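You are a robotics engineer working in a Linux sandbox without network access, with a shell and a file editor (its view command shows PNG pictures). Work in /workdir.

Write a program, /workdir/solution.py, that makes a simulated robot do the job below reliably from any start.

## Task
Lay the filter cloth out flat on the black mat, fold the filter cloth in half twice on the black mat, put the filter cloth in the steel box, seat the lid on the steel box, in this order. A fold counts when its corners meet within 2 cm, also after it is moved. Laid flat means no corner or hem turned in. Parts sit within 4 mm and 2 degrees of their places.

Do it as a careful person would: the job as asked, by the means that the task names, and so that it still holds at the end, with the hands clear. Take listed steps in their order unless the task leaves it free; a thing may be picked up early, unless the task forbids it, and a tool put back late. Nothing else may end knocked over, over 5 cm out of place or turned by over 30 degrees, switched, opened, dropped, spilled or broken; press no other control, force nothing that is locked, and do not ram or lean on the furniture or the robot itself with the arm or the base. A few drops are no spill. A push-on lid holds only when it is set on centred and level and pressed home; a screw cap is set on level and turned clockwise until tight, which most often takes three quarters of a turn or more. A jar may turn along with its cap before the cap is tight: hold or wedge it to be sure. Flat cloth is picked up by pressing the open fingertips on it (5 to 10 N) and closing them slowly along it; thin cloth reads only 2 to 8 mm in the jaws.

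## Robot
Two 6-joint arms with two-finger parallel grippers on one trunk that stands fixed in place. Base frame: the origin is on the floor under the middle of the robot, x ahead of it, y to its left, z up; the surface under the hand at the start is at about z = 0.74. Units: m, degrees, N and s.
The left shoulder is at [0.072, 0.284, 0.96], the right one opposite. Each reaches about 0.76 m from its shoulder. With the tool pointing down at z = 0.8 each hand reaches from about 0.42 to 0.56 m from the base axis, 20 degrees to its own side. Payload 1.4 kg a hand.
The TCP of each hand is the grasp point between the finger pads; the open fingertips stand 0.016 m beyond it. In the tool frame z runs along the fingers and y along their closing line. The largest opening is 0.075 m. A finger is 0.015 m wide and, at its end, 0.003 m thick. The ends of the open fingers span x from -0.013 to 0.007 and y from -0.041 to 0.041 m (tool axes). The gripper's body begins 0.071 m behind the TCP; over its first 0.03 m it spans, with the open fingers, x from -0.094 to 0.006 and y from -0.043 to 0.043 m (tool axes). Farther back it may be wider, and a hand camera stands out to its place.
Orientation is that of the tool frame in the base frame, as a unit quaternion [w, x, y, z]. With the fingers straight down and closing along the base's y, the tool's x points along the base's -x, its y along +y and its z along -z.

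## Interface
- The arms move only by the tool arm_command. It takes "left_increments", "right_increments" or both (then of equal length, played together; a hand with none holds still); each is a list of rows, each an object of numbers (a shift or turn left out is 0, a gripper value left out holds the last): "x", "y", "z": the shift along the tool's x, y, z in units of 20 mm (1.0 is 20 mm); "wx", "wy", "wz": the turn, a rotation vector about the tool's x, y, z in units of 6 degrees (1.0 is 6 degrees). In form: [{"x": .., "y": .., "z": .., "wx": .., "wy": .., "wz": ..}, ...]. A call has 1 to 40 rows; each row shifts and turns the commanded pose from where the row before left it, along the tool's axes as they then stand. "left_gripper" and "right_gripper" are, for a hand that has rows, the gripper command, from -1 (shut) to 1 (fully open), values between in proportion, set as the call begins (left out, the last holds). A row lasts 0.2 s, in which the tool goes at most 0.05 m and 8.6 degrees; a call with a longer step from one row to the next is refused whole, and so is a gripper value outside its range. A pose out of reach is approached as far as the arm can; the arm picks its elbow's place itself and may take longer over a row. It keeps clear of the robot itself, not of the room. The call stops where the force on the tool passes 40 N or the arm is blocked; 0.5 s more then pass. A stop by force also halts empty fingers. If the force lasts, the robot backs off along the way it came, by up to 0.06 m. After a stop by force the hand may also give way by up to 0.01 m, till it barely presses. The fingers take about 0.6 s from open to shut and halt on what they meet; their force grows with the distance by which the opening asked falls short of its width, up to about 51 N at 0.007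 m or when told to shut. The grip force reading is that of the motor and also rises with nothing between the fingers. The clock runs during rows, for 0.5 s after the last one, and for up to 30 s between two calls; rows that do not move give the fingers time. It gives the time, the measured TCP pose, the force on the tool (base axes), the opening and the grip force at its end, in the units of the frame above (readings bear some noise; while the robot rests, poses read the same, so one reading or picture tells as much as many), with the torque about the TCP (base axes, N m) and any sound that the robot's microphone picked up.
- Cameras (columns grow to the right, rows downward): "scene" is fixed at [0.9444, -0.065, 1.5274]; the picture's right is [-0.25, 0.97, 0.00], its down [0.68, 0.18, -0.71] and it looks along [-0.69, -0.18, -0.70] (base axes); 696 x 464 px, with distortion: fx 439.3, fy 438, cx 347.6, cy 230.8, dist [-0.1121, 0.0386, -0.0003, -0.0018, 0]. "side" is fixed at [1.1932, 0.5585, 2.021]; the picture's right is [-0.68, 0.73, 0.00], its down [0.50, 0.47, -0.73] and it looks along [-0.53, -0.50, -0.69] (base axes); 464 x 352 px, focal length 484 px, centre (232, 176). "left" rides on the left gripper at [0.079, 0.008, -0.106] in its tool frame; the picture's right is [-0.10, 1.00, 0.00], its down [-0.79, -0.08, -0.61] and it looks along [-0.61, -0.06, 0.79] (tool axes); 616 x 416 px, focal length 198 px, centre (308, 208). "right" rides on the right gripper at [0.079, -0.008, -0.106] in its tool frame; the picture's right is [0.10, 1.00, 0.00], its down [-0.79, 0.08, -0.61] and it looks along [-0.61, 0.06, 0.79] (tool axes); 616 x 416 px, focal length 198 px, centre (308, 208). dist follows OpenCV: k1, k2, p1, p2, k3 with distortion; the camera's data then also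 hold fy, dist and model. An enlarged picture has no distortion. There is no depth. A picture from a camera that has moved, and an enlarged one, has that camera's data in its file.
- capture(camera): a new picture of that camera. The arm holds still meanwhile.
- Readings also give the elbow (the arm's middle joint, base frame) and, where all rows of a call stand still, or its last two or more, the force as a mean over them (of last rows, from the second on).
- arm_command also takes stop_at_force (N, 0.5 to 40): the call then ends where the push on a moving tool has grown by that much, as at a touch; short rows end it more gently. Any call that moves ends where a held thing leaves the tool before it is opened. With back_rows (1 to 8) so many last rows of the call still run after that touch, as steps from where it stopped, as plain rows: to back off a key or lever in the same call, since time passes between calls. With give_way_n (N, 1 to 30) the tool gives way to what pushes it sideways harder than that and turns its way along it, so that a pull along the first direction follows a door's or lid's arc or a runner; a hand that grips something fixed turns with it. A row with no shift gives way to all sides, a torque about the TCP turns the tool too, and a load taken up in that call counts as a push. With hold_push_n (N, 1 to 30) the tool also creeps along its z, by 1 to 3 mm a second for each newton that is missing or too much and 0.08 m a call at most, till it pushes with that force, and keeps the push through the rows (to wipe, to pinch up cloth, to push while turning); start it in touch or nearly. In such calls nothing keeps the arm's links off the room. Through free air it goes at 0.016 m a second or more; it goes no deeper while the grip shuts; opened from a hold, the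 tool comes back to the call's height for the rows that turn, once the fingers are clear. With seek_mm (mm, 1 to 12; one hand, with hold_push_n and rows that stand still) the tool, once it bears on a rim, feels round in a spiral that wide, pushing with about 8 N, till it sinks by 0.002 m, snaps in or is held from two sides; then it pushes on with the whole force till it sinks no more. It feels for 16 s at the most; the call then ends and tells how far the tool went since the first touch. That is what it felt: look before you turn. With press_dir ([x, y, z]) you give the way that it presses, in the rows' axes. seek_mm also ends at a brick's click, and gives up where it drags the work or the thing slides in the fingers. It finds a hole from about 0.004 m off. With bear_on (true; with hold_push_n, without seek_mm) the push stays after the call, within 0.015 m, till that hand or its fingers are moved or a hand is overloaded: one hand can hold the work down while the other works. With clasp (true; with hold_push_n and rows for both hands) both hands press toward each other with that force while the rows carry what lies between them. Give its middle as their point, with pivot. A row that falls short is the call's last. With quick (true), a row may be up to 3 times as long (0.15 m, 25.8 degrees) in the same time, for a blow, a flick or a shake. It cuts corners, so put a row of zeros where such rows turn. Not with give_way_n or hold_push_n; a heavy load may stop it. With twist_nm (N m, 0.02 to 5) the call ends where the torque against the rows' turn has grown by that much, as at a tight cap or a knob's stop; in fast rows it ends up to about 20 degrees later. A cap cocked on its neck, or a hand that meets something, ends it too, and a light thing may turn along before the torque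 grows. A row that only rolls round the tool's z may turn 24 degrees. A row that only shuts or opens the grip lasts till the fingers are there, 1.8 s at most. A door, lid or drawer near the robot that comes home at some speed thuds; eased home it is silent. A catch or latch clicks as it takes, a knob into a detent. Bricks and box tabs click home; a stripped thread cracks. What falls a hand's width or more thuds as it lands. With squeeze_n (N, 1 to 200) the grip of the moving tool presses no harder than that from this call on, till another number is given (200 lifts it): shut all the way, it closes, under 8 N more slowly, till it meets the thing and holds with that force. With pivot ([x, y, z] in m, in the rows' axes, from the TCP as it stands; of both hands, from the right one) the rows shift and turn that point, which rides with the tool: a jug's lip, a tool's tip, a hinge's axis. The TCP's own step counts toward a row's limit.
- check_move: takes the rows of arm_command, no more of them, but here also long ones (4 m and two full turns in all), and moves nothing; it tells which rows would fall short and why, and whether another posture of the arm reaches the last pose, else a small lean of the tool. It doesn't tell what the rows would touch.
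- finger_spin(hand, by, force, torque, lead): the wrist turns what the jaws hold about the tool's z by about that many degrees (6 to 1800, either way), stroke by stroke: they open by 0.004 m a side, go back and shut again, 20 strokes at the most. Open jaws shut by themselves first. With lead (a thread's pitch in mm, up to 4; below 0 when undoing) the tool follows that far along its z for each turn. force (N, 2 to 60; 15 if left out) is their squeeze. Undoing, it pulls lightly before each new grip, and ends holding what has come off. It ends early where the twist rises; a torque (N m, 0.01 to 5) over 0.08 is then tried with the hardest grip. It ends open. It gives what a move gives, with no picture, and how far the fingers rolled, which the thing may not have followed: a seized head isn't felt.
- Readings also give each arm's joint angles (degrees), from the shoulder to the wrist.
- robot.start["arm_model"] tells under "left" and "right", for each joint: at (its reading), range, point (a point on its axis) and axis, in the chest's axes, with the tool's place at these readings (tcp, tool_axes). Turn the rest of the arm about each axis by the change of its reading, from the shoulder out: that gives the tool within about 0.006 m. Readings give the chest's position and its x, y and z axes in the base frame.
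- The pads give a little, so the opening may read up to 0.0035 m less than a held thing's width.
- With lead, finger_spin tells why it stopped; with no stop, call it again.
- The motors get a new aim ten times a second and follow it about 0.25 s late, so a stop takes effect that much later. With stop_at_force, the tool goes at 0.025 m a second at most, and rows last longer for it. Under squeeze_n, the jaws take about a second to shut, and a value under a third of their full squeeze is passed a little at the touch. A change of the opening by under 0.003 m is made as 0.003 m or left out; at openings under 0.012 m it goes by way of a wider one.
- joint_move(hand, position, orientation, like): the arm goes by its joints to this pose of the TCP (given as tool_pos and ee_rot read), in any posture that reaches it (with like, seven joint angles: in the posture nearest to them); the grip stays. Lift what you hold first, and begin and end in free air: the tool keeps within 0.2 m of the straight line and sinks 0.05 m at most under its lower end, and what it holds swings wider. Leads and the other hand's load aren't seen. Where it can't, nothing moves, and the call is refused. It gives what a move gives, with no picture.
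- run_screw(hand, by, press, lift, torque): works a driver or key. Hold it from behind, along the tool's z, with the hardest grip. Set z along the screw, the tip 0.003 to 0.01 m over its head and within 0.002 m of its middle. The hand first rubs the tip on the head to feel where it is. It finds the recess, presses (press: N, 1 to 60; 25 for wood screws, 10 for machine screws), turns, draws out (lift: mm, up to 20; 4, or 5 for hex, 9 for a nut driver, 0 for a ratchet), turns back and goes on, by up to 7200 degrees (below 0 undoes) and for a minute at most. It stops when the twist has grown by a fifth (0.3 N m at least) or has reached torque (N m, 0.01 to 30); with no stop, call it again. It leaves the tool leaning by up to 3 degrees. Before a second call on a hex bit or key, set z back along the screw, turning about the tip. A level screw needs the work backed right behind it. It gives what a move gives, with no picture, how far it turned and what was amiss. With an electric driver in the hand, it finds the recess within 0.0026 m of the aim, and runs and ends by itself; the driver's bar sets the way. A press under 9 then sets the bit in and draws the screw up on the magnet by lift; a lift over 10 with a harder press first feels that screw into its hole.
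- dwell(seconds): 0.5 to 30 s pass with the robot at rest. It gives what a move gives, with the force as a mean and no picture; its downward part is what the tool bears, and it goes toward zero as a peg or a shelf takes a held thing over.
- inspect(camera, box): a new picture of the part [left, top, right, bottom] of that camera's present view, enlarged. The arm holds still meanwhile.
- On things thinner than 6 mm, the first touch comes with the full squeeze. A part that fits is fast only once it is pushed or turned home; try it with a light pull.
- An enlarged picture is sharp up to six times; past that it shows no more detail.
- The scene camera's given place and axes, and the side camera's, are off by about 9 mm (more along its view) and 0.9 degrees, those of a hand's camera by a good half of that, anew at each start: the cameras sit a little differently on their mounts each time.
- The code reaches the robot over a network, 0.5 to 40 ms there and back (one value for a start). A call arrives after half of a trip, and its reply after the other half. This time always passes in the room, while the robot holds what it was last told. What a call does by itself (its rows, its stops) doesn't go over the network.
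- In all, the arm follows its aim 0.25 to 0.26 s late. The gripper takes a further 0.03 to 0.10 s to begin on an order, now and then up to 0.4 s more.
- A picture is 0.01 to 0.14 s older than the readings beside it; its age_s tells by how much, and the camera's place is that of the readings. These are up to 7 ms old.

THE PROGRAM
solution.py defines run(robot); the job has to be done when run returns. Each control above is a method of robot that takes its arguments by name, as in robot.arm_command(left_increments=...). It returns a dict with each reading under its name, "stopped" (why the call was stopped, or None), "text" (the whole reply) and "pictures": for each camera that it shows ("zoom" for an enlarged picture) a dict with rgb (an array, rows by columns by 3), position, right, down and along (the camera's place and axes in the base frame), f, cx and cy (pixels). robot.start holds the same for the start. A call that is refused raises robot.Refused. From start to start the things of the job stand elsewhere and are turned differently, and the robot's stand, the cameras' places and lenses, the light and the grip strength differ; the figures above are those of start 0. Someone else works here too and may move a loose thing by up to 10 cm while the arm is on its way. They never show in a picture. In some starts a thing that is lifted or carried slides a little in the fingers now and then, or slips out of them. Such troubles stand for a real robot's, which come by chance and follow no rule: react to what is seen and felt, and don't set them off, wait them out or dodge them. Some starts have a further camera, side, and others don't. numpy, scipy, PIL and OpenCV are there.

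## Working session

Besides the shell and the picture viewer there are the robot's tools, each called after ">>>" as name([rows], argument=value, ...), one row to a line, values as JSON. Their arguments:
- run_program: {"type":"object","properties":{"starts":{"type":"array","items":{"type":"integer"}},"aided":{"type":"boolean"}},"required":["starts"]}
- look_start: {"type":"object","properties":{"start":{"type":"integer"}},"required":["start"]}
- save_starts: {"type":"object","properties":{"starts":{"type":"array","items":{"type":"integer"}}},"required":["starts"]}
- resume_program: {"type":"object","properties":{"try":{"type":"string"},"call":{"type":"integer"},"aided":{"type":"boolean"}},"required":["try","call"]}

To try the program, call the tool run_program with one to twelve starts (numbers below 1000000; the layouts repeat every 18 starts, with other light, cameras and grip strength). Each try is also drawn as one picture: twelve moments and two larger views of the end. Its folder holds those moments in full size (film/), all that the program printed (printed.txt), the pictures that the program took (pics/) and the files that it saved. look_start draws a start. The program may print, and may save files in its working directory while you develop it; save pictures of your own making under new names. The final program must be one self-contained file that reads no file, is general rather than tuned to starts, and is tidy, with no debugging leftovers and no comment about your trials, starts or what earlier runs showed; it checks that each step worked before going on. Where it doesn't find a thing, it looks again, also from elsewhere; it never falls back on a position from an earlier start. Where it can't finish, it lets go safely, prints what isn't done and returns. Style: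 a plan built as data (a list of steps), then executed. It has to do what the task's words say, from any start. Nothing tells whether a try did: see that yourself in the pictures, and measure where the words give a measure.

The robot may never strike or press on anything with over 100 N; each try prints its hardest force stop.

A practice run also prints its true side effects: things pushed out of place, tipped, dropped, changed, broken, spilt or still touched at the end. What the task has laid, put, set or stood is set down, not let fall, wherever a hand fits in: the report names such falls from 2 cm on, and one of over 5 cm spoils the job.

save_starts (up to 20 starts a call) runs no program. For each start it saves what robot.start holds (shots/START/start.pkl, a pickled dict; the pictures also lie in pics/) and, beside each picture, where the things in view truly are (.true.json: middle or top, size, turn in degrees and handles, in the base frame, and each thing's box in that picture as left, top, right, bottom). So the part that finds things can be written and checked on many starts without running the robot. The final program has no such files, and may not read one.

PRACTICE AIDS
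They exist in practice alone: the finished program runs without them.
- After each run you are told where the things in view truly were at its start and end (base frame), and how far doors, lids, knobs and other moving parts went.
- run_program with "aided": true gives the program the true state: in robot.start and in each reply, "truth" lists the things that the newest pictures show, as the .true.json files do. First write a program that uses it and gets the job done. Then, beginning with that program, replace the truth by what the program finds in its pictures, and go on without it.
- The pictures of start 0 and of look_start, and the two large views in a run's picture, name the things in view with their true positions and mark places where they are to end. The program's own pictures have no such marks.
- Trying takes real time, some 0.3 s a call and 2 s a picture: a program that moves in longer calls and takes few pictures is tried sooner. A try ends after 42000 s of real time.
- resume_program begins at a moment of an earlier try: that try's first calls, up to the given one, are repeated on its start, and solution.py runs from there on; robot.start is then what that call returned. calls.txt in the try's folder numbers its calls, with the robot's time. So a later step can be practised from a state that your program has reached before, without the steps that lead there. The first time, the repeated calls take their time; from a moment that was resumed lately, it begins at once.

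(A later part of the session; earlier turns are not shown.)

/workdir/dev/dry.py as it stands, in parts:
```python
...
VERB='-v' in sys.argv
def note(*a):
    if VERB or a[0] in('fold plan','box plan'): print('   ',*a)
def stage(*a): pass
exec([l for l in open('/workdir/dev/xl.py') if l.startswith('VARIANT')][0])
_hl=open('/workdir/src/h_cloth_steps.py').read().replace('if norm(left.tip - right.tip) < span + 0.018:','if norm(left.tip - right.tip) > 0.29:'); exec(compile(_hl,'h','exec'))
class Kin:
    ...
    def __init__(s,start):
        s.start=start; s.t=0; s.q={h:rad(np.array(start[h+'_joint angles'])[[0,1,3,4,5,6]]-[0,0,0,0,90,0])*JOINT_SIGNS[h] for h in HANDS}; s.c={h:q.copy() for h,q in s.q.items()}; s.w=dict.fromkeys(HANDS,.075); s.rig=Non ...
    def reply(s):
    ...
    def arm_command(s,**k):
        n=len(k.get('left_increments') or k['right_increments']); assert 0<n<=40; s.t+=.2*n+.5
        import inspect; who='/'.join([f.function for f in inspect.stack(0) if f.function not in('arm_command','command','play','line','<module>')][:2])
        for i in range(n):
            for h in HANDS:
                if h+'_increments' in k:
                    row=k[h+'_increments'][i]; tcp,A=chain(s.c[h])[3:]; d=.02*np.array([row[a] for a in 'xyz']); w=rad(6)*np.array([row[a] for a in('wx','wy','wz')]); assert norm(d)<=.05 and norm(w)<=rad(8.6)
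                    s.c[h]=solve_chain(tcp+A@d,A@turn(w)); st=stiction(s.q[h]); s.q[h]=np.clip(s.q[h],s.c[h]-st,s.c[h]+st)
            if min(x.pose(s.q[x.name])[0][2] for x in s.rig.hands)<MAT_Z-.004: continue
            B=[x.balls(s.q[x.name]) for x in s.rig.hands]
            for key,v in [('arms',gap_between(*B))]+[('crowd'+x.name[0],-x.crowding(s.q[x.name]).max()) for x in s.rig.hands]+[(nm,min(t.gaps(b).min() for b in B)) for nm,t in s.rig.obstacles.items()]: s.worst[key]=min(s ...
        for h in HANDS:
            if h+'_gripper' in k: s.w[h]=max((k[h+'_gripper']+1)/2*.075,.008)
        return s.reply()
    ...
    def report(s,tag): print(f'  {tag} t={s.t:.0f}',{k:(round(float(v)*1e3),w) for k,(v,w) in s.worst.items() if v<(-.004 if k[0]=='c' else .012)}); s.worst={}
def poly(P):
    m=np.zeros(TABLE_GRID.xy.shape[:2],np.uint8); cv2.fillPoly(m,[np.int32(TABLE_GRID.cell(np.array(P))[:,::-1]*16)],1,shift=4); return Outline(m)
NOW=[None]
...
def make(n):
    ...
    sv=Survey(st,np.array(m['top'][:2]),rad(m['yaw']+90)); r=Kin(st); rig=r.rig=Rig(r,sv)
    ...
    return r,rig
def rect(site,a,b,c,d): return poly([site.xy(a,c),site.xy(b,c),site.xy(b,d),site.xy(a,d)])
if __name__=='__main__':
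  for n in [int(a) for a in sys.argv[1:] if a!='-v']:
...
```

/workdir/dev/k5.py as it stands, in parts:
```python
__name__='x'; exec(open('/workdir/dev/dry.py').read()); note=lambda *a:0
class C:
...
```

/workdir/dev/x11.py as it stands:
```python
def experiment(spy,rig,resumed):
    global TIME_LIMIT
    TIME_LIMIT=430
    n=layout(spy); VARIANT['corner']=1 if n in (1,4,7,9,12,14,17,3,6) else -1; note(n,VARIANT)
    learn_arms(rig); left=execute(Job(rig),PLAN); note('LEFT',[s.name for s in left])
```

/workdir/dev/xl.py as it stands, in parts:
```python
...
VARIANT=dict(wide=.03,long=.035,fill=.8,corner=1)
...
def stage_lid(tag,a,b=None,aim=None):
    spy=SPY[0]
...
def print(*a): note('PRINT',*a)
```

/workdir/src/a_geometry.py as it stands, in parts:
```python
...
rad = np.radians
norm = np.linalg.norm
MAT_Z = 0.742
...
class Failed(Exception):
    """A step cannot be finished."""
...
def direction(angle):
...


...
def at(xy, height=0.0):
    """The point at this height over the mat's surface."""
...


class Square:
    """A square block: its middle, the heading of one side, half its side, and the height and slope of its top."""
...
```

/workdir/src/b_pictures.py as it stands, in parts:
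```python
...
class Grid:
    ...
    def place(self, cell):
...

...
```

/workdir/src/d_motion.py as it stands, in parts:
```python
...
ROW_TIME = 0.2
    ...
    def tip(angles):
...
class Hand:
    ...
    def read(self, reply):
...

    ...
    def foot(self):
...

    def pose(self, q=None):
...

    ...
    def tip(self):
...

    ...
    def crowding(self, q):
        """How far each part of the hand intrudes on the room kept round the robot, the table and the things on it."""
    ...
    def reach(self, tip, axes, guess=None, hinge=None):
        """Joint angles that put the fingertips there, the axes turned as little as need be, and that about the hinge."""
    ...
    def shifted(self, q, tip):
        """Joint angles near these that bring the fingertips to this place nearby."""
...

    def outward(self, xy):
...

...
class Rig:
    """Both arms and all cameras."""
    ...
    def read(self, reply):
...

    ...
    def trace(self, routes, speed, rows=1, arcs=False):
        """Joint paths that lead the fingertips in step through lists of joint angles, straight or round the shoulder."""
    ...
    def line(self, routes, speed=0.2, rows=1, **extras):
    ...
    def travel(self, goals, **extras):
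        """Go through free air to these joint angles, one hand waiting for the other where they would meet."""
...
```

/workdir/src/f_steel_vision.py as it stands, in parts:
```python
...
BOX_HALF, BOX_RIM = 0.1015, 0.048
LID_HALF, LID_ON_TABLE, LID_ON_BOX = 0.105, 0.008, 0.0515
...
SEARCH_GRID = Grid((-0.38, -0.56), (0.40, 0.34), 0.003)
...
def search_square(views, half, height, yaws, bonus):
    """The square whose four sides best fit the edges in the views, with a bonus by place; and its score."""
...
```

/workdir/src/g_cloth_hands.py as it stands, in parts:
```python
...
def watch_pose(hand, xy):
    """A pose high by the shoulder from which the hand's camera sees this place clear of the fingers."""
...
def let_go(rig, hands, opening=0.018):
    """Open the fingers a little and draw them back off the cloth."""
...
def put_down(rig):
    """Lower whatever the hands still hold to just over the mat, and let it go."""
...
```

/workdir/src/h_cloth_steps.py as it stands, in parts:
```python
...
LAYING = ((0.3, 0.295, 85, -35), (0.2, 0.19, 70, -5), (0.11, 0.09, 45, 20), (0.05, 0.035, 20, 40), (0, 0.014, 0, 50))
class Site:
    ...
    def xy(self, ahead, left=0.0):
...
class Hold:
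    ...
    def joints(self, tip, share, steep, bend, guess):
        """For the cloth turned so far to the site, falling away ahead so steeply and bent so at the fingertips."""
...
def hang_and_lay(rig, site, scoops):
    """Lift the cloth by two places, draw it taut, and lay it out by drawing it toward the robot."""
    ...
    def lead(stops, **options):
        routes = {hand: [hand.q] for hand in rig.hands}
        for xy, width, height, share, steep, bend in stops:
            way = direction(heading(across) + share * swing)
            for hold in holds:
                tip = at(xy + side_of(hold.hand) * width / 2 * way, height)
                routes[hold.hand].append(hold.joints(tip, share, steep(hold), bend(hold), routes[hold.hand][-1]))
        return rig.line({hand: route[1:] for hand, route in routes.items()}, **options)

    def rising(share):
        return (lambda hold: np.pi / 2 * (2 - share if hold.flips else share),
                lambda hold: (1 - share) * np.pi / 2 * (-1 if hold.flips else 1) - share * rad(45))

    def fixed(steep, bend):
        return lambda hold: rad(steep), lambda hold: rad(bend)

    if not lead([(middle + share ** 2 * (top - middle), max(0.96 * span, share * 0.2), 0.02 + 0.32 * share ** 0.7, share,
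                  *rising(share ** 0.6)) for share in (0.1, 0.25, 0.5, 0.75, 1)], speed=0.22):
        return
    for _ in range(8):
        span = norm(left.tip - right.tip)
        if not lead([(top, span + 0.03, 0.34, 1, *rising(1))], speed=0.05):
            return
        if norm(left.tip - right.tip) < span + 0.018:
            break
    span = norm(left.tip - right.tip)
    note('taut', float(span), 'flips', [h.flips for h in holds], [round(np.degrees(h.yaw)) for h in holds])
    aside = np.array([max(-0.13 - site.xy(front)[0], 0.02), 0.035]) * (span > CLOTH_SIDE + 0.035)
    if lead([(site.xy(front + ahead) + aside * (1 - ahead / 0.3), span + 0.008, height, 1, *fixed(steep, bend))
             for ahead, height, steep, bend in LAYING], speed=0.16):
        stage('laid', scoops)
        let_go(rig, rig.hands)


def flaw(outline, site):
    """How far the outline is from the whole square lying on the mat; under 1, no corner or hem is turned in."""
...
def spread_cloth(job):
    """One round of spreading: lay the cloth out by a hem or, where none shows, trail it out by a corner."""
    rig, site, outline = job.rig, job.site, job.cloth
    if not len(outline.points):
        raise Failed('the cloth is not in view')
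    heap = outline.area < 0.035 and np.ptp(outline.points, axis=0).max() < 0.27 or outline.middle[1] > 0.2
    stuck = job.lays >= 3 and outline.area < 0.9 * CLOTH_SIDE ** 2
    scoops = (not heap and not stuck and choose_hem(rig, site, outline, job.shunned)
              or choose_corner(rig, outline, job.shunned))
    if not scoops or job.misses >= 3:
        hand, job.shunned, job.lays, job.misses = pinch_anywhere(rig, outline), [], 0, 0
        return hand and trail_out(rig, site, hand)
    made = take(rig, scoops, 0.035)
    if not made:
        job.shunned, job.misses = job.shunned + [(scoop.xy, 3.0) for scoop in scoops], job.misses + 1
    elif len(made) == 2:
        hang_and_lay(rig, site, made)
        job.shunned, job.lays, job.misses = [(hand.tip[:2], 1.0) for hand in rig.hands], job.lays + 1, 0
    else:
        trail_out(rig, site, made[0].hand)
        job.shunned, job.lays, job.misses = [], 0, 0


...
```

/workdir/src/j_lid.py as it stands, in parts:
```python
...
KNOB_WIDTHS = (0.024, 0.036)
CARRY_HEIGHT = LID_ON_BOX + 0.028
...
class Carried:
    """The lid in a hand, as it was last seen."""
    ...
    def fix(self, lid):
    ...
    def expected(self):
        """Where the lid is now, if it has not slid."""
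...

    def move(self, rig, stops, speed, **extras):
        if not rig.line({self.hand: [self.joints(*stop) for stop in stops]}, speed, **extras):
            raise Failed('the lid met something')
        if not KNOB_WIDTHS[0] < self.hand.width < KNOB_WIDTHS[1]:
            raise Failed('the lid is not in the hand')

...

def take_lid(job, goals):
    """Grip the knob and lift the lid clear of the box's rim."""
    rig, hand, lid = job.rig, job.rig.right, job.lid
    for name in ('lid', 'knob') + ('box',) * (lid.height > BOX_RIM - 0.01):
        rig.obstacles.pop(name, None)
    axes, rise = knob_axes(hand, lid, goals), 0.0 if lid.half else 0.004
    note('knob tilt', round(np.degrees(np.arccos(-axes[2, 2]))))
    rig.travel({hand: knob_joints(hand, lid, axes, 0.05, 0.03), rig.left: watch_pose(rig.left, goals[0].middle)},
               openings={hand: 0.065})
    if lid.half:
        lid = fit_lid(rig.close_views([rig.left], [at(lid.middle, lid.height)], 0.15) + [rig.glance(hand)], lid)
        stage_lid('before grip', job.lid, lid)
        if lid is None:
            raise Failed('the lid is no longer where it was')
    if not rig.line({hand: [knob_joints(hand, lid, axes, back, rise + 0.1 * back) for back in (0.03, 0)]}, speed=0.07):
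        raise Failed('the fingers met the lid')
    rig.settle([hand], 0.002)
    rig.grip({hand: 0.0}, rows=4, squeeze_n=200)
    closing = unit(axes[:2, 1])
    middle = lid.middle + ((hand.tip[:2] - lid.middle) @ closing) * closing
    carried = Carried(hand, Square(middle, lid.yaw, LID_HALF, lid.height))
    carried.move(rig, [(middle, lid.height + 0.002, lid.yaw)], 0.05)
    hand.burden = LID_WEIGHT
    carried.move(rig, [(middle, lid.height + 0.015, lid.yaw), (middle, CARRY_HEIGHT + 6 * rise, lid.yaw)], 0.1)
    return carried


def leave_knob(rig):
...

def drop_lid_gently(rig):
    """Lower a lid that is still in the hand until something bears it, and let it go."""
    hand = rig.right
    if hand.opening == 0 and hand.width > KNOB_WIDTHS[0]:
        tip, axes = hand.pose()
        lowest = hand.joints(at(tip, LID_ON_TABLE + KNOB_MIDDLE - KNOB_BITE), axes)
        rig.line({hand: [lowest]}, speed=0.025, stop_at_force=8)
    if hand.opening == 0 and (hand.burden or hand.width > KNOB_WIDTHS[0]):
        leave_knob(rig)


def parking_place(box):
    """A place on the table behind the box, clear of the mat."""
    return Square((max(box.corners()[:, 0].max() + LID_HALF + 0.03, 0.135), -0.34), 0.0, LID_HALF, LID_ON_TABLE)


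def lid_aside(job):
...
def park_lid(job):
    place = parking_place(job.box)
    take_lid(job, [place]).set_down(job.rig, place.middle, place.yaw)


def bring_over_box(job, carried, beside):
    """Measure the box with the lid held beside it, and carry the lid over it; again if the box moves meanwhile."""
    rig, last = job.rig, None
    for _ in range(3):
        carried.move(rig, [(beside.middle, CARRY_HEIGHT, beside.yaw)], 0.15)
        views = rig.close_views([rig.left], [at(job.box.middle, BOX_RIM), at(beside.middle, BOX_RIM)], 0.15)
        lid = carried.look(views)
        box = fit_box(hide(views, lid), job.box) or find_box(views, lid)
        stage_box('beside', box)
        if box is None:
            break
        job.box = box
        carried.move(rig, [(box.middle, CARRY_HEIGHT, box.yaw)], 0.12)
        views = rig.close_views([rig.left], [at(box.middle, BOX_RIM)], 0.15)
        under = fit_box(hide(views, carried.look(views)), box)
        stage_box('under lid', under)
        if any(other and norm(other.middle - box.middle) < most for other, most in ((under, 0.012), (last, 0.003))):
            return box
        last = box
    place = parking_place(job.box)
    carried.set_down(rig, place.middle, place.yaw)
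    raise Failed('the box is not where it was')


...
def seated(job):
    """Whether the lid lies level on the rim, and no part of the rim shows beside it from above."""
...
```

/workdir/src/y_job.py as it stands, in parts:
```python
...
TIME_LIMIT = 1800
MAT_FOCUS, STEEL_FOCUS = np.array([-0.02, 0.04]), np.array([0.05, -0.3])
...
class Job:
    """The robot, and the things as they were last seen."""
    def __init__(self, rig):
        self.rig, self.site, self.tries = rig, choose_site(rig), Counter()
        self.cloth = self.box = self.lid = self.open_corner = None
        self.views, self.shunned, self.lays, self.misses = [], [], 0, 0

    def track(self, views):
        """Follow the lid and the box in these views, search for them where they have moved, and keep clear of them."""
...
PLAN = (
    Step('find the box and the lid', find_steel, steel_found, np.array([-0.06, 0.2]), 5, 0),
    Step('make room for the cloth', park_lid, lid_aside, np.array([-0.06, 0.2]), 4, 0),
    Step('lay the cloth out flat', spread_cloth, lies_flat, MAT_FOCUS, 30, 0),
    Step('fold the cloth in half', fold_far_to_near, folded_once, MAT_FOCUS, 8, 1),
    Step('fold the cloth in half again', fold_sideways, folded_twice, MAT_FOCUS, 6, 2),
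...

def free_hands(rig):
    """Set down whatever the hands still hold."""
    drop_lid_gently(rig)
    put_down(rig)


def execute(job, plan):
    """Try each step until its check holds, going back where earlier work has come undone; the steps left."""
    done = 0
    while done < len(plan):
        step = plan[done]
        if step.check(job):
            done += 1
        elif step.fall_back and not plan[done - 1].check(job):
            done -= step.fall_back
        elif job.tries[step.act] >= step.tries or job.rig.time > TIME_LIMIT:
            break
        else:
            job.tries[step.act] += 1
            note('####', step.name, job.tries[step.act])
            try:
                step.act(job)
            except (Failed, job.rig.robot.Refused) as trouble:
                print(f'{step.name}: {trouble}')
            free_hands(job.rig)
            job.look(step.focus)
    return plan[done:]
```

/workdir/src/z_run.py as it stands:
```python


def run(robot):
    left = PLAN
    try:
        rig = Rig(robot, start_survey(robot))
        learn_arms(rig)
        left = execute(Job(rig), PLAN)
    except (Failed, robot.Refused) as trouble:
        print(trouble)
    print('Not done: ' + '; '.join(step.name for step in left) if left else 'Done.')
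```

```bash
cd /workdir; cat > dev/ed.py <<'E'
def sub(p,*pairs):
    p='/workdir/'+p; s=open(p).read()
    for a,b in pairs:
        assert s.count(a)==1,(p,a,s.count(a)); s=s.replace(a,b)
    open(p,'w').write(s)
def between(p,a,b,new):
    p='/workdir/'+p; s=open(p).read(); i=s.index(a); j=s.index(b,i+1) if b else len(s)
    open(p,'w').write(s[:i]+new+s[j:])
E
python3 - <<'E'
exec(open('/workdir/dev/ed.py').read())
between('src/j_lid.py','    def move(self','def take_lid','''    def held(self):
        return KNOB_WIDTHS[0] < self.hand.width < KNOB_WIDTHS[1]

    def move(self, rig, stops, speed, **extras):
        went = rig.line({self.hand: [self.joints(*stop) for stop in stops]}, speed, **extras)
        if not went or not self.held():
            raise Failed('the lid met something' if self.held() else 'the lid is not in the hand')

    def look(self, views):
        """Learn from these pictures how the lid has slid in the hand."""
        lid = self.expected()
        near = 2.0 * (norm(SEARCH_GRID.xy - lid.middle, axis=-1) < 0.025)
        seen = fit_lid(views, lid) or fit_lid(views, search_square(
            views, LID_HALF, lid.height, lid.yaw + rad(np.arange(-15, 16, 3)), near)[0])
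        stage_lid('carried', lid, seen)
        self.fix(seen or lid)
        return self.expected()

    def set_down(self, rig, place):
        """Carry the lid to this place on the table, lower it and let it go."""
        now = self.expected()
        self.move(rig, [(now.middle, CARRY_HEIGHT, now.yaw), (place.middle, CARRY_HEIGHT, place.yaw),
                        (place.middle, LID_ON_TABLE + 0.015, place.yaw)], 0.12)
        self.move(rig, [(place.middle, LID_ON_TABLE, place.yaw)], 0.03)
        leave_knob(rig)


''')
between('src/j_lid.py','def drop_lid_gently','def parking_place','')
sub('src/j_lid.py',
("    carried = Carried(hand, Square(middle, lid.yaw, LID_HALF, lid.height))","    job.carried = carried = Carried(hand, Square(middle, lid.yaw, LID_HALF, lid.height))"),
("set_down(job.rig, place.middle, place.yaw)","set_down(job.rig, place)"),
("""    place = parking_place(job.box)
    carried.set_down(rig, place.middle, place.yaw)
""",""),
("[at(job.box.middle, BOX_RIM), at(beside.middle, BOX_RIM)], 0.15)","[at(job.box.middle, BOX_RIM), at(beside.middle, BOX_RIM)], 0.19)"))
between('src/y_job.py','def free_hands','def execute','''def free_hands(job):
    """Set down whatever the hands still hold."""
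    rig, carried, job.carried = job.rig, job.carried, None
    if carried and carried.hand.opening == 0 and carried.held():
        with suppress(Failed):
            carried.set_down(rig, parking_place(job.box))
    if carried and carried.hand.opening == 0:
        leave_knob(rig)
    put_down(rig)


''')
sub('src/y_job.py',("free_hands(job.rig)","free_hands(job)"),("self.lid = self.open_corner = None","self.lid = self.carried = self.open_corner = None"))
sub('src/h_cloth_steps.py',
("""        hang_and_lay(rig, site, made)
        job.shunned, job.lays, job.misses = [(hand.tip[:2], 1.0) for hand in rig.hands], job.lays + 1, 0
""","""        job.shunned, job.lays, job.misses = [], job.lays + 1, 0
        hang_and_lay(rig, site, made)
        job.shunned = [(hand.tip[:2], 1.0) for hand in rig.hands]
        let_go(rig, rig.hands)
"""),
("""        return rig.line({hand: route[1:] for hand, route in routes.items()}, **options)
""","""        if not rig.line({hand: route[1:] for hand, route in routes.items()}, **options):
            raise Failed('a corner was lost on the way')
"""),
("""    if not lead([(middle + share ** 2 * (top - middle), max(0.96 * span, share * 0.2), 0.02 + 0.32 * share ** 0.7, share,
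                  *rising(share ** 0.6)) for share in (0.1, 0.25, 0.5, 0.75, 1)], speed=0.22):
        return
""","""    lead([(middle + share ** 2 * (top - middle), max(0.96 * span, share * 0.2), 0.02 + 0.32 * share ** 0.7, share,
           *rising(share ** 0.6)) for share in (0.1, 0.25, 0.5, 0.75, 1)], speed=0.22)
"""),
("""        if not lead([(top, span + 0.03, 0.34, 1, *rising(1))], speed=0.05):
            return
""","""        lead([(top, span + 0.03, 0.34, 1, *rising(1))], speed=0.05)
"""),
("""    if lead([(site.xy(front + ahead) + aside * (1 - ahead / 0.3), span + 0.008, height, 1, *fixed(steep, bend))
             for ahead, height, steep, bend in LAYING], speed=0.16):
        stage('laid', scoops)
        let_go(rig, rig.hands)
""","""    lead([(site.xy(front + ahead) + aside * (1 - ahead / 0.3), span + 0.008, height, 1, *fixed(steep, bend))
          for ahead, height, steep, bend in LAYING], speed=0.16)
    stage('laid', scoops)
"""))
s=open('/workdir/dev/dry.py').read()
s=s.replace("def stage(*a): pass","def stage(*a): pass\nstage_lid=stage_box=stage_things=stage")
s=s.replace("if a[0] in('fold plan','box plan')","if a[0] in('fold plan','box plan')").replace("a[0] in('fold plan','box plan')","a[0] in('fold plan','box plan','knob tilt','folded')")
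s=s.replace("s.w[h]=max((k[h+'_gripper']+1)/2*.075,.008)","s.w[h]=max((k[h+'_gripper']+1)/2*.075,s.least)").replace("s.start=start; s.t=0;","s.start=start; s.t=0; s.least=.008;")
s=s[:s.index("if __name__")]+'''Rig.close_views=lambda s,*a:[]
def fit_lid(v,l): return l
def fit_box(v,b): return b
def hide(v,l): return v
def rim_shows(*a): return False
Rig.look=Rig.zoom=Rig.glance=lambda s,*a:None
def _look(s,focus):
    s.rig.travel({hand: watch_pose(hand, focus) for hand in s.rig.hands}); s.cloth=NOW[0]; s.track([])
Job.look=_look
if __name__=='__main__':
  for n in [int(a) for a in sys.argv[1:] if a!='-v']:
    r,rig=make(n); job=Job(rig); site=job.site; h=.159; print(n,site.middle); t0=time.time(); job.box,job.lid=rig.obstacles['box'],rig.obstacles['lid']
    def go(f,o,tag,focus=MAT_FOCUS):
        if o is not None: job.cloth=NOW[0]=o
        try: f(job)
        except Failed as e: print('  FAILED',e)
        free_hands(job); job.look(focus); r.report(tag)
    job.look(MAT_FOCUS); r.report('start')
    if not lid_aside(job):
        r.least=.031; go(park_lid,None,'park'); job.lid=parking_place(job.box); job.look(MAT_FOCUS); r.least=.008; print('  aside',lid_aside(job))
    go(spread_cloth,poly([(-.07,.26),(-.2,.37),(-.08,.45),(.02,.36)]),'trail')
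    job.misses=3; go(spread_cloth,poly(job.box.middle+np.array([(-.07,.07),(-.07,-.07),(.07,-.07),(.07,.07)])),'anywhere')
    for tag,o in (('tri',poly([(-.13,.28),(-.13,-.15),(.09,.07)])),('sq',rect(site,-h,h,-h,h))): go(spread_cloth,o,tag)
    print('  flaw',flaw(o,site))
    go(fold_far_to_near,o,'fold1'); go(fold_sideways,rect(site,-h,0,-h,h),'fold2')
    for VARIANT['corner'] in (1,-1): go(box_cloth,rect(site,-h,0,-h,0) if job.open_corner[1]<0 else rect(site,-h,0,0,h),'box',STEEL_FOCUS)
    r.least=.031; go(seat_lid,None,'lid',STEEL_FOCUS); job.lid=Square(job.box.middle,job.box.yaw,LID_HALF,LID_ON_BOX); job.look(STEEL_FOCUS); print('  seated',seated(job)); r.report('check'); go(seat_lid,None,'relid',STEEL_FOCUS)
    print('  cpu',round(time.time()-t0))
'''
open('/workdir/dev/dry.py','w').write(s)
E
(python3 dev/dry.py 3 > /tmp/d1.txt 2>&1 &  python3 dev/dry.py 1 > /tmp/d2.txt 2>&1; wait); cat /tmp/d1.txt /tmp/d2.txt | cut -c1-260
```

```text
3 [-0.041  0.025]
  start t=3 {}
    knob tilt 46
  park t=27 {'crowdr': (-8, 'take_lid/park_lid 34 [-8. 60. 65. 10. 13. 13.]'), 'box': (5, 'take_lid/park_lid [21, 18] [-8. 60. 65. 10. 13. 13.]')}
  aside True
  trail t=57 {}
  anywhere t=85 {}
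  tri t=120 {'crowdl': (-7, 'lead/hang_and_lay 24 [ -2.  51. 121. -12. -74.   4.]')}
  sq t=154 {'crowdl': (-8, 'lead/hang_and_lay 26 [ -5.  39. 113.  12. -70. -61.]'), 'crowdr': (-27, 'lead/hang_and_lay 34 [ -7.  30. 126.   2.  60.  35.]'), 'box': (-14, 'lead/hang_and_lay [21, 18] [ -7.  30. 126.   2.  60.  35.]')}
  flaw 0.07362130369455802
    fold plan 4.752550330372025
    folded [-0.  0. -0.] [-0. -0. -0.] goals [-0.2    0.184] [-0.2   -0.134] tips [-0.187  0.171] [-0.187 -0.121] lean [-0.65, -0.6] [-0.67, -0.67]
  fold1 t=182 {'box': (11, 'sweep/take [15, 18] [ 5. 77. 31. 59. 26. 49.]')}
    fold plan 8.738717326753946 5.435360792512345
    folded [-0.  0. -0.] [-0. -0. -0.] goals [-0.2    0.184] [-0.041  0.184] tips [-0.189  0.173] [-0.052  0.173] lean [-0.52, -0.62] [0.3, -0.85]
  fold2 t=210 {}
    box plan [(0.9, 45, -1), (1.0, 45, 0), (1.8, 45, 0)]
  box t=243 {'box': (8, 'let_go/box_cloth [0, 20] [  3.  46.  85.  42. -21. -45.]')}
    box plan [(0.6, 45, 0), (0.9, 45, -1), (1.6, 45, 0)]
  box t=275 {'box': (10, 'let_go/box_cloth [0, 20] [-24.  58.  62.  63.  22.  68.]')}
    knob tilt 38
  lid t=304 {}
  seated True
  check t=312 {}
    knob tilt 22
  relid t=341 {}
  cpu 29
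1 [0.034 0.025]
  start t=3 {}
  trail t=33 {}
  anywhere t=61 {}
  tri t=91 {}
  sq t=123 {}
  flaw 0.07362130369456238
    fold plan 2.250536956494686
    folded [-0.  0. -0.] [-0. -0. -0.] goals [-0.125  0.184] [-0.125 -0.134] tips [-0.112  0.171] [-0.112 -0.121] lean [-0.58, -0.69] [-0.66, -0.71]
  fold1 t=151 {'box': (11, 'wipe_off/fold [21, 16] [  5.  15. 166. -25.  37. 111.]')}
    fold plan 7.807464580595065 8.327801119551378
    folded [ 0. -0.  0.] [-0. -0. -0.] goals [ 0.034 -0.134] [-0.125 -0.134] tips [ 0.023 -0.123] [-0.114 -0.123] lean [0.41, -0.75] [-0.37, -0.8]
  fold2 t=183 {}
    box plan [(1.1, -45, 0), (1.2, -45, 1), (1.2, 135, -1)]
  box t=214 {}
    box plan [(0.6, -45, 0), (0.9, -45, 0), (1.2, -45, 1)]
  box t=246 {'box': (10, 'let_go/box_cloth [0, 20] [  4.  28. 116.  29. -21. -46.]')}
    knob tilt 32
  lid t=275 {}
  seated True
  check t=282 {}
    knob tilt 0
  relid t=309 {}
  cpu 29
```

```bash
cd /workdir; cat > dev/q6.py <<'E'
exec(open('/workdir/dev/dry.py').read().split("if __name__")[0])
n=int(sys.argv[1]); r,rig=make(n); job=Job(rig); site=job.site; h=.159; job.box,job.lid=rig.obstacles['box'],rig.obstacles['lid']; job.lid=parking_place(job.box)
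job.look(MAT_FOCUS); job.cloth=NOW[0]=rect(site,-h,h,-h,h)
old=Rig.line
def line(s,routes,*a,**k):
    if s.right in routes and len(routes[s.right])>3:
        for q in routes[s.right]: print('stop',s.right.pose(q)[0]-[0,0,MAT_Z],np.degrees(q).round(),round(s.right.crowding(q).max()*1e3))
        for q in s.trace(routes,k.get('speed',.2))[s.right]: print('    ',s.right.pose(q)[0]-[0,0,MAT_Z],np.degrees(q).round(),round(s.right.crowding(q).max()*1e3))
    return old(s,routes,*a,**k)
Rig.line=line; VERB=True
spread_cloth(job); r.report('x')
E
python3 dev/q6.py 3 | cut -c1-200
```

```text
    hem cost 0.4226253562952607
     miss [-0.004 -0.001] [-0.002  0.001]
    press l [-200.  184.] in -45 face 45 tilt 0 z-6 off -4,-1 F0 | press r [-200. -134.] in 45 face -45 tilt 0 z-5 off -2,1 F0 |
      swept w80 lag 4 z-6.5 w80 lag 3 z-5.6
stop [-0.176 -0.108  0.084] [  3.  19. 122.  35.  23. -54.] 0
stop [-0.159 -0.108  0.141] [ -4.  14. 121.  37.  38. -58.] 0
stop [-0.097 -0.108  0.217] [ -7.  11. 118.  29.  48. -80.] 0
stop [ 0.006 -0.108  0.282] [  -4.   15.  104.   17.   43. -108.] 0
stop [ 0.15  -0.108  0.34 ] [  -1.   41.   55.   30.   33. -111.] 0
     [-0.178 -0.111  0.048] [  7.  21. 125.  27.  14. -56.] 0
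     [-0.176 -0.108  0.084] [  3.  19. 122.  35.  23. -54.] 0
     [-0.168 -0.108  0.113] [ -0.  16. 122.  36.  30. -56.] 0
     [-0.159 -0.108  0.141] [ -4.  14. 121.  37.  38. -58.] 0
     [-0.139 -0.108  0.166] [ -5.  12. 121.  35.  41. -65.] 0
     [-0.118 -0.108  0.192] [ -6.  11. 120.  32.  45. -73.] 0
     [-0.097 -0.108  0.217] [ -7.  11. 118.  29.  48. -80.] 0
     [-0.063 -0.108  0.239] [ -6.  11. 113.  25.  47. -89.] 0
     [-0.029 -0.108  0.26 ] [ -5.  13. 109.  21.  45. -98.] 0
     [ 0.006 -0.108  0.282] [  -4.   15.  104.   17.   43. -108.] 0
     [ 0.035 -0.108  0.293] [  -4.   20.   96.   20.   41. -108.] 0
     [ 0.063 -0.108  0.305] [  -3.   24.   87.   23.   39. -109.] 0
     [ 0.092 -0.108  0.317] [  -2.   29.   77.   26.   37. -110.] 0
     [ 0.121 -0.108  0.328] [  -2.   35.   67.   28.   35. -110.] 0
     [ 0.15  -0.108  0.34 ] [  -1.   41.   55.   30.   33. -111.] 0
    taut 0.2969709018827135 flips [np.False_, np.False_] [0, 0]
stop [ 0.11  -0.127  0.295] [  -5.   37.   68.   33.   40. -111.] 0
stop [ 0.01  -0.127  0.19 ] [ -8.  35.  88.  37.  48. -85.] 0
stop [-0.08  -0.127  0.09 ] [ -8.  34. 110.  25.  44. -61.] 0
stop [-0.14  -0.127  0.035] [ -4.  27. 132.   3.  33. -51.] 0
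stop [-0.19  -0.127  0.014] [  2.  18. 151. -14.  19. -50.] 0
     [ 0.13  -0.125  0.318] [  -4.   40.   57.   38.   37. -111.] 0
     [ 0.11  -0.127  0.295] [  -5.   37.   68.   33.   40. -111.] 0
     [ 0.09  -0.127  0.274] [  -5.   36.   72.   34.   41. -106.] 0
     [ 0.07  -0.127  0.253] [  -6.   35.   77.   35.   43. -100.] 0
     [ 0.05  -0.127  0.232] [ -6.  35.  81.  36.  45. -95.] 0
     [ 0.03  -0.127  0.211] [ -7.  35.  85.  36.  46. -90.] 0
     [ 0.01  -0.127  0.19 ] [ -8.  35.  88.  37.  48. -85.] 0
     [-0.008 -0.127  0.17 ] [ -8.  34.  93.  35.  47. -80.] 0
     [-0.026 -0.127  0.15 ] [ -8.  34.  98.  32.  46. -75.] 0
     [-0.044 -0.127  0.13 ] [ -8.  34. 102.  30.  45. -70.] 0
     [-0.062 -0.127  0.11 ] [ -8.  34. 107.  27.  44. -66.] 0
     [-0.08  -0.127  0.09 ] [ -8.  34. 110.  25.  44. -61.] 0
     [-0.1   -0.127  0.072] [ -7.  31. 118.  18.  40. -58.] 0
     [-0.12  -0.127  0.053] [ -6.  29. 125.  10.  36. -55.] 0
     [-0.14  -0.127  0.035] [ -4.  27. 132.   3.  33. -51.] 0
     [-0.157 -0.127  0.028] [ -3.  23. 139.  -3.  28. -51.] 0
     [-0.173 -0.127  0.021] [ -0.  20. 145.  -9.  23. -51.] 0
     [-0.19  -0.127  0.014] [  2.  18. 151. -14.  19. -50.] 0
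  x t=28 {}
```

```bash
cd /workdir; sed -i 's/^spread_cloth(job)/job.shunned=[(site.xy(-h,h),1.),(site.xy(-h,-h),1.)][:int(sys.argv[2])]; spread_cloth(job)/' dev/q6.py; python3 dev/q6.py 3 2 | cut -c1-200; python3 dev/q6.py 3 1 | cut -c1-200 | tail -32
```

```text
    hem cost 1.5100374613580696
     miss [ 0.006 -0.012] [0.005 0.014]
     miss [-0.002  0.001] [-0.002 -0.002]
    press l [118. 184.] in -135 face -45 tilt 32 z-11 off -2,1 F0 | press r [ 118. -134.] in 120 face 30 tilt 24 z-10 off -2,-2 F0 |
      swept w80 lag -4 z-12.6 w80 lag -2 z-11.6
stop [ 0.089 -0.104  0.084] [ 9. 44. 84. 11. 15. 17.] 0
stop [ 0.093 -0.105  0.141] [ 7. 35. 96. -5. 23. 18.] 0
stop [ 0.104 -0.105  0.217] [  3.  29. 101. -19.  33.  19.] 0
stop [ 0.123 -0.106  0.282] [  1.  29.  96. -27.  43.  19.] 0
stop [ 0.15  -0.107  0.34 ] [ -1.  35.  84. -31.  51.  19.] 0
     [ 0.089 -0.109  0.029] [ 8. 67. 46. 44. 17. 17.] 0
     [ 0.089 -0.108  0.042] [ 8. 60. 57. 36. 17. 17.] 0
     [ 0.089 -0.107  0.056] [ 8. 55. 67. 28. 16. 17.] 0
     [ 0.089 -0.105  0.07 ] [ 9. 49. 75. 19. 16. 17.] 0
     [ 0.089 -0.104  0.084] [ 9. 44. 84. 11. 15. 17.] 0
     [ 0.091 -0.104  0.113] [ 8. 39. 90.  3. 19. 18.] 0
     [ 0.093 -0.105  0.141] [ 7. 35. 96. -5. 23. 18.] 0
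     [ 0.098 -0.105  0.179] [  5.  31.  99. -12.  28.  19.] 0
     [ 0.104 -0.105  0.217] [  3.  29. 101. -19.  33.  19.] 0
     [ 0.113 -0.105  0.249] [  2.  29.  99. -23.  38.  19.] 0
     [ 0.123 -0.106  0.282] [  1.  29.  96. -27.  43.  19.] 0
     [ 0.137 -0.106  0.311] [ -0.  32.  90. -29.  47.  19.] 0
     [ 0.15  -0.107  0.34 ] [ -1.  35.  84. -31.  51.  19.] 0
    taut 0.2940189699162237 flips [np.True_, np.True_] [0, 0]
stop [ 0.11  -0.126  0.295] [ -6.  35.  95. -42.  64.  18.] 0
stop [ 0.01  -0.126  0.19 ] [ -8.  30. 111. -15.  78.  61.] 0
stop [-0.08  -0.126  0.09 ] [-11.  37. 119.  -1.  78.  43.] 0
stop [-0.14  -0.126  0.035] [ -6.  30. 131.   1.  55.  30.] 0
stop [-0.19  -0.126  0.014] [  0.  19. 150. -11.  45.  65.] 0
     [ 0.13  -0.124  0.318] [ -4.  34.  89. -37.  58.  18.] 0
     [ 0.11  -0.126  0.295] [ -6.  35.  95. -42.  64.  18.] 0
     [ 0.09  -0.126  0.274] [ -6.  32.  99. -37.  67.  27.] 0
     [ 0.07  -0.126  0.253] [ -7.  31. 103. -31.  70.  35.] 0
     [ 0.05  -0.126  0.232] [ -7.  30. 106. -26.  73.  44.] 0
     [ 0.03  -0.126  0.211] [ -8.  29. 109. -20.  75.  53.] 0
     [ 0.01  -0.126  0.19 ] [ -8.  30. 111. -15.  78.  61.] 0
     [-0.008 -0.126  0.17 ] [ -9.  30. 114. -12.  78.  58.] 0
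     [-0.026 -0.126  0.15 ] [ -9.  31. 116.  -9.  78.  54.] 0
     [-0.044 -0.126  0.13 ] [-10.  32. 117.  -7.  78.  50.] 0
     [-0.062 -0.126  0.11 ] [-10.  34. 118.  -4.  78.  46.] 0
     [-0.08  -0.126  0.09 ] [-11.  37. 119.  -1.  78.  43.] 0
     [-0.1   -0.126  0.072] [-10.  35. 120.   9.  71.  52.] 0
     [-0.12  -0.126  0.053] [ -5.  26. 131.  -3.  50.  21.] 0
     [-0.14  -0.126  0.035] [ -6.  30. 131.   1.  55.  30.] 0
     [-0.153 -0.126  0.03 ] [ -4.  26. 136.  -2.  51.  38.] 0
     [-0.165 -0.126  0.025] [ -3.  24. 141.  -5.  50.  48.] 3
     [-0.178 -0.126  0.019] [ -2.  21. 146.  -8.  47.  57.] 1
     [-0.19  -0.126  0.014] [  0.  19. 150. -11.  45.  65.] 0
  x t=33 {'crowdl': (-8, 'lead/hang_and_lay 26 [ -5.  39. 113.  12. -70. -61.]'), 'crowdr': (-27, 'lead/hang_and_lay 34 [ -7.  30. 126.   2.  60.  35.]'), 'box': (-14, 'lead/hang_and_lay [21, 18] [ -7
     [-0.029 -0.108  0.26 ] [ -5.  13. 109.  21.  45. -98.] 0
     [ 0.006 -0.108  0.282] [  -4.   15.  104.   17.   43. -108.] 0
     [ 0.035 -0.108  0.293] [  -4.   20.   96.   20.   41. -108.] 0
     [ 0.063 -0.108  0.305] [  -3.   24.   87.   23.   39. -109.] 0
     [ 0.092 -0.108  0.317] [  -2.   29.   77.   26.   37. -110.] 0
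     [ 0.121 -0.108  0.328] [  -2.   35.   67.   28.   35. -110.] 0
     [ 0.15  -0.108  0.34 ] [  -1.   41.   55.   30.   33. -111.] 0
    taut 0.2969709018827135 flips [np.False_, np.False_] [0, 0]
stop [ 0.11  -0.127  0.295] [  -5.   37.   68.   33.   40. -111.] 0
stop [ 0.01  -0.127  0.19 ] [ -8.  35.  88.  37.  48. -85.] 0
stop [-0.08  -0.127  0.09 ] [ -8.  34. 110.  25.  44. -61.] 0
stop [-0.14  -0.127  0.035] [ -4.  27. 132.   3.  33. -51.] 0
stop [-0.19  -0.127  0.014] [  2.  18. 151. -14.  19. -50.] 0
     [ 0.13  -0.125  0.318] [  -4.   40.   57.   38.   37. -111.] 0
     [ 0.11  -0.127  0.295] [  -5.   37.   68.   33.   40. -111.] 0
     [ 0.09  -0.127  0.274] [  -5.   36.   72.   34.   41. -106.] 0
     [ 0.07  -0.127  0.253] [  -6.   35.   77.   35.   43. -100.] 0
     [ 0.05  -0.127  0.232] [ -6.  35.  81.  36.  45. -95.] 0
     [ 0.03  -0.127  0.211] [ -7.  35.  85.  36.  46. -90.] 0
     [ 0.01  -0.127  0.19 ] [ -8.  35.  88.  37.  48. -85.] 0
     [-0.008 -0.127  0.17 ] [ -8.  34.  93.  35.  47. -80.] 0
     [-0.026 -0.127  0.15 ] [ -8.  34.  98.  32.  46. -75.] 0
     [-0.044 -0.127  0.13 ] [ -8.  34. 102.  30.  45. -70.] 0
     [-0.062 -0.127  0.11 ] [ -8.  34. 107.  27.  44. -66.] 0
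     [-0.08  -0.127  0.09 ] [ -8.  34. 110.  25.  44. -61.] 0
     [-0.1   -0.127  0.072] [ -7.  31. 118.  18.  40. -58.] 0
     [-0.12  -0.127  0.053] [ -6.  29. 125.  10.  36. -55.] 0
     [-0.14  -0.127  0.035] [ -4.  27. 132.   3.  33. -51.] 0
     [-0.157 -0.127  0.028] [ -3.  23. 139.  -3.  28. -51.] 0
     [-0.173 -0.127  0.021] [ -0.  20. 145.  -9.  23. -51.] 0
     [-0.19  -0.127  0.014] [  2.  18. 151. -14.  19. -50.] 0
  x t=28 {}
```

```bash
cd /workdir; python3 - <<'E'
exec(open('/workdir/dev/ed.py').read())
between('src/d_motion.py','    def trace(self','    def line(self','''    def skirt(self, before, after, depth=3):
        """The step from one set of joint angles to the next, with more stops where it would cut close by something."""
        middle = {hand: (before[hand] + q) / 2 for hand, q in after.items()}
        cutting = [hand for hand, q in middle.items() if hand.crowding(q).max() > 0.007]
        if not cutting or not depth:
            return [after]
        for hand in cutting:
            place = (hand.pose(before[hand])[0] + hand.pose(after[hand])[0]) / 2
            middle[hand] = hand.reach(place, hand.pose(middle[hand])[1], middle[hand])
        if any(hand.crowding(middle[hand]).max() > 0.007 for hand in cutting):
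            return [after]
        return self.skirt(before, middle, depth - 1) + self.skirt(middle, after, depth - 1)

    def trace(self, routes, speed, rows=1, arcs=False):
        """Joint paths that lead the fingertips in step through lists of joint angles, straight or round the shoulder."""
        steps = [{hand: hand.q for hand in routes}]
        stops = {hand: [(hand.pose(q)[0], q) for q in [hand.q] + route] for hand, route in routes.items()}
        for k in range(len(next(iter(routes.values())))):
            legs = {hand: stop[k] + stop[k + 1] for hand, stop in stops.items()}
            count = max(max(norm(end - tip) / (speed * ROW_TIME), np.abs(end_q - q).max() / rad(12))
                        for tip, q, end, end_q in legs.values())
            for share in np.linspace(0, 1, max(int(np.ceil(count)), rows) + 1)[1:]:
                step = {}
                for hand, (tip, q, end, end_q) in legs.items():
                    place = tip + share * (end - tip)
                    if arcs:
                        radii = norm(np.array([tip, end])[:, :2] - hand.foot[:2], axis=1)
                        place[:2] = hand.foot[:2] + np.interp(share, [0, 1], radii) * direction(hand.outward(place))
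                    step[hand] = hand.shifted(q + share * (end_q - q), place)
                    if share < 1 and hand.crowding(step[hand]).max() > 0.003:
                        step[hand] = hand.reach(place, hand.pose(step[hand])[1], step[hand])
                steps += self.skirt(steps[-1], step)
        return {hand: [step[hand] for step in steps[1:]] for hand in routes}

''')
E
python3 dev/q6.py 3 2 | cut -c1-260 | tail -14;  (python3 dev/dry.py 2 6 > /tmp/d1.txt 2>&1 &  python3 dev/dry.py 9 11 > /tmp/d2.txt 2>&1; wait); cat /tmp/d1.txt /tmp/d2.txt | cut -c1-260 | grep -v "{}$"
```

```text
     [-0.026 -0.126  0.15 ] [ -9.  31. 116.  -9.  78.  54.] 0
     [-0.044 -0.126  0.13 ] [-10.  32. 117.  -7.  78.  50.] 0
     [-0.062 -0.126  0.11 ] [-10.  34. 118.  -4.  78.  46.] 0
     [-0.08  -0.126  0.09 ] [-11.  37. 119.  -1.  78.  43.] 0
     [-0.1   -0.126  0.072] [-10.  35. 120.   9.  71.  52.] 0
     [-0.105 -0.126  0.067] [ -6.  34. 113.  25.  61.  53.] 0
     [-0.11  -0.126  0.063] [ -4.  30. 118.  18.  53.  40.] 0
     [-0.12  -0.126  0.053] [ -5.  26. 131.  -3.  50.  21.] 0
     [-0.14  -0.126  0.035] [ -6.  30. 131.   1.  55.  30.] 0
     [-0.153 -0.126  0.03 ] [ -4.  26. 136.  -2.  51.  38.] 0
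     [-0.165 -0.126  0.025] [ -3.  24. 141.  -5.  50.  48.] 3
     [-0.178 -0.126  0.019] [ -2.  21. 146.  -8.  47.  57.] 1
     [-0.19  -0.126  0.014] [  0.  19. 150. -11.  45.  65.] 0
  x t=34 {'crowdl': (-8, 'lead/hang_and_lay 26 [ -5.  39. 112.  11. -72. -60.]'), 'crowdr': (-6, 'lead/hang_and_lay 34 [ -8.  34. 118.  16.  67.  52.]'), 'box': (7, 'lead/hang_and_lay [21, 18] [ -8.  34. 118.  16.  67.  52.]')}
2 [-0.041  0.025]
  tri t=96 {'crowdl': (-7, 'lead/hang_and_lay 24 [ -2.  51. 121. -12. -74.   4.]')}
  sq t=130 {'crowdl': (-8, 'lead/hang_and_lay 26 [ -5.  37. 116.   9. -70. -72.]'), 'crowdr': (-7, 'lead/hang_and_lay 34 [ -8.  32. 121.  11.  65.  50.]'), 'box': (6, 'lead/hang_and_lay [21, 18] [ -8.  32. 121.  11.  65.  50.]')}
  flaw 0.07362130369455802
    fold plan 4.744394211238399
    folded [-0.  0. -0.] [-0. -0. -0.] goals [-0.2    0.184] [-0.2   -0.134] tips [-0.187  0.171] [-0.187 -0.121] lean [-0.65, -0.6] [-0.65, -0.68]
  fold1 t=158 {'crowdr': (-6, 'wipe_off/fold 34 [  4.  18. 155. -12.  39. 106.]'), 'box': (7, 'wipe_off/fold [21, 18] [  4.  18. 155. -12.  39. 106.]')}
    fold plan 8.749731878878578 5.439748345164183
    folded [-0.  0. -0.] [ 0.  0. -0.] goals [-0.2    0.184] [-0.041  0.184] tips [-0.189  0.173] [-0.052  0.173] lean [-0.52, -0.62] [0.3, -0.85]
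    box plan [(0.9, 45, -1), (1.0, 45, 0), (1.8, 45, 0)]
  box t=219 {'box': (8, 'let_go/box_cloth [0, 20] [  3.  46.  85.  42. -21. -45.]')}
    box plan [(0.6, 45, 0), (0.9, 45, -1), (1.6, 45, 0)]
  box t=251 {'box': (10, 'let_go/box_cloth [0, 20] [-24.  58.  62.  63.  22.  67.]')}
    knob tilt 42
  seated True
    knob tilt 22
  cpu 30
6 [0.034 0.025]
    knob tilt 22
  aside True
  sq t=152 {'crowdr': (-7, 'lead/hang_and_lay 34 [ 11.  29. 120.  21.  57. 102.]'), 'box': (6, 'lead/hang_and_lay [21, 18] [ 11.  29. 120.  21.  57. 102.]')}
  flaw 0.07362130369456238
    fold plan 3.0536709468810592
    folded [-0.  0. -0.] [-0. -0. -0.] goals [-0.125  0.184] [-0.125 -0.134] tips [-0.112  0.171] [-0.112 -0.121] lean [-0.66, -0.72] [-0.49, -0.74]
  fold1 t=180 {'box': (11, 'fold/fold_far_to_near [15, 16] [ 23.  22. 147. -10.  40. 110.]')}
    fold plan 9.68251503374951 7.713603218609907
    folded [0. 0. 0.] [0. 0. 0.] goals [-0.125  0.184] [0.034 0.184] tips [-0.114  0.173] [0.023 0.173] lean [-0.85, -0.38] [0.44, -0.74]
  fold2 t=212 {'crowdl': (-6, 'wipe_off/fold 7 [ 21.  44. 127.  41. -66. -56.]')}
    box plan [(1.5, 45, 0), (1.5, 45, 0), (1.6, 45, -1)]
    box plan [(1.6, 45, 0), (1.8, 45, -1), (2.1, 45, 0)]
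  box t=277 {'box': (9, 'let_go/box_cloth [0, 20] [-16.  31. 111.  36.  22.  59.]')}
    knob tilt 8
  seated True
    knob tilt 0
  cpu 30
9 [-0.041  0.025]
  sq t=131 {'crowdr': (-7, 'sweep/take 34 [15. 77. 32. 52. 26. 44.]'), 'box': (6, 'sweep/take [15, 18] [15. 77. 32. 52. 26. 44.]')}
  flaw 0.07362130369455802
    fold plan 5.271970147158073
    folded [-0.  0. -0.] [-0. -0. -0.] goals [-0.2    0.184] [-0.2   -0.134] tips [-0.187  0.171] [-0.187 -0.121] lean [-0.63, -0.74] [-0.51, -0.72]
  fold1 t=161 {'crowdr': (-9, 'fold/fold_far_to_near 34 [12. 76. 36. 47. 38. 43.]'), 'box': (4, 'fold/fold_far_to_near [21, 18] [12. 76. 36. 47. 38. 43.]')}
    fold plan 5.49861509502084 9.292395137434358
    folded [-0.  0. -0.] [-0. -0. -0.] goals [-0.041 -0.134] [-0.2   -0.134] tips [-0.052 -0.123] [-0.189 -0.123] lean [0.28, -0.87] [-0.52, -0.62]
    box plan [(1.5, -45, 0), (1.6, -45, 0), (1.7, 135, -1)]
  FAILED the folded cloth is out of reach
    knob tilt 48
  seated True
    knob tilt 22
  cpu 28
11 [0.034 0.025]
    knob tilt 12
  aside True
  sq t=142 {'box': (10, 'lead/hang_and_lay [21, 18] [  3.  27. 120.  24.  57.  87.]')}
  flaw 0.07362130369456238
    fold plan 2.4481132053155736
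    folded [-0. -0. -0.] [-0. -0. -0.] goals [-0.125  0.184] [-0.125 -0.134] tips [-0.112  0.171] [-0.112 -0.121] lean [-0.67, -0.68] [-0.58, -0.74]
  fold1 t=170 {'box': (12, 'wipe_off/fold [15, 16] [ 17.  17. 160. -22.  35. 111.]')}
    fold plan 7.749404389666716 7.777956119336137
    folded [-0.  0. -0.] [-0. -0. -0.] goals [ 0.034 -0.134] [-0.125 -0.134] tips [ 0.023 -0.123] [-0.114 -0.123] lean [0.3, -0.84] [-0.43, -0.69]
    box plan [(1.2, -45, 0), (1.3, -45, 0), (1.3, 135, -1)]
  FAILED the folded cloth is out of reach
    knob tilt 10
  seated True
    knob tilt 0
  cpu 27
```

```bash
cd /workdir; sed -i 's/n in (1,4,7,9,12,14,17,3,6)/n in (1,4,7,9,11,12,14,17,3,6)/' dev/x11.py; python3 dev/build.py dev/x11.py
```

```text
(no output)
```

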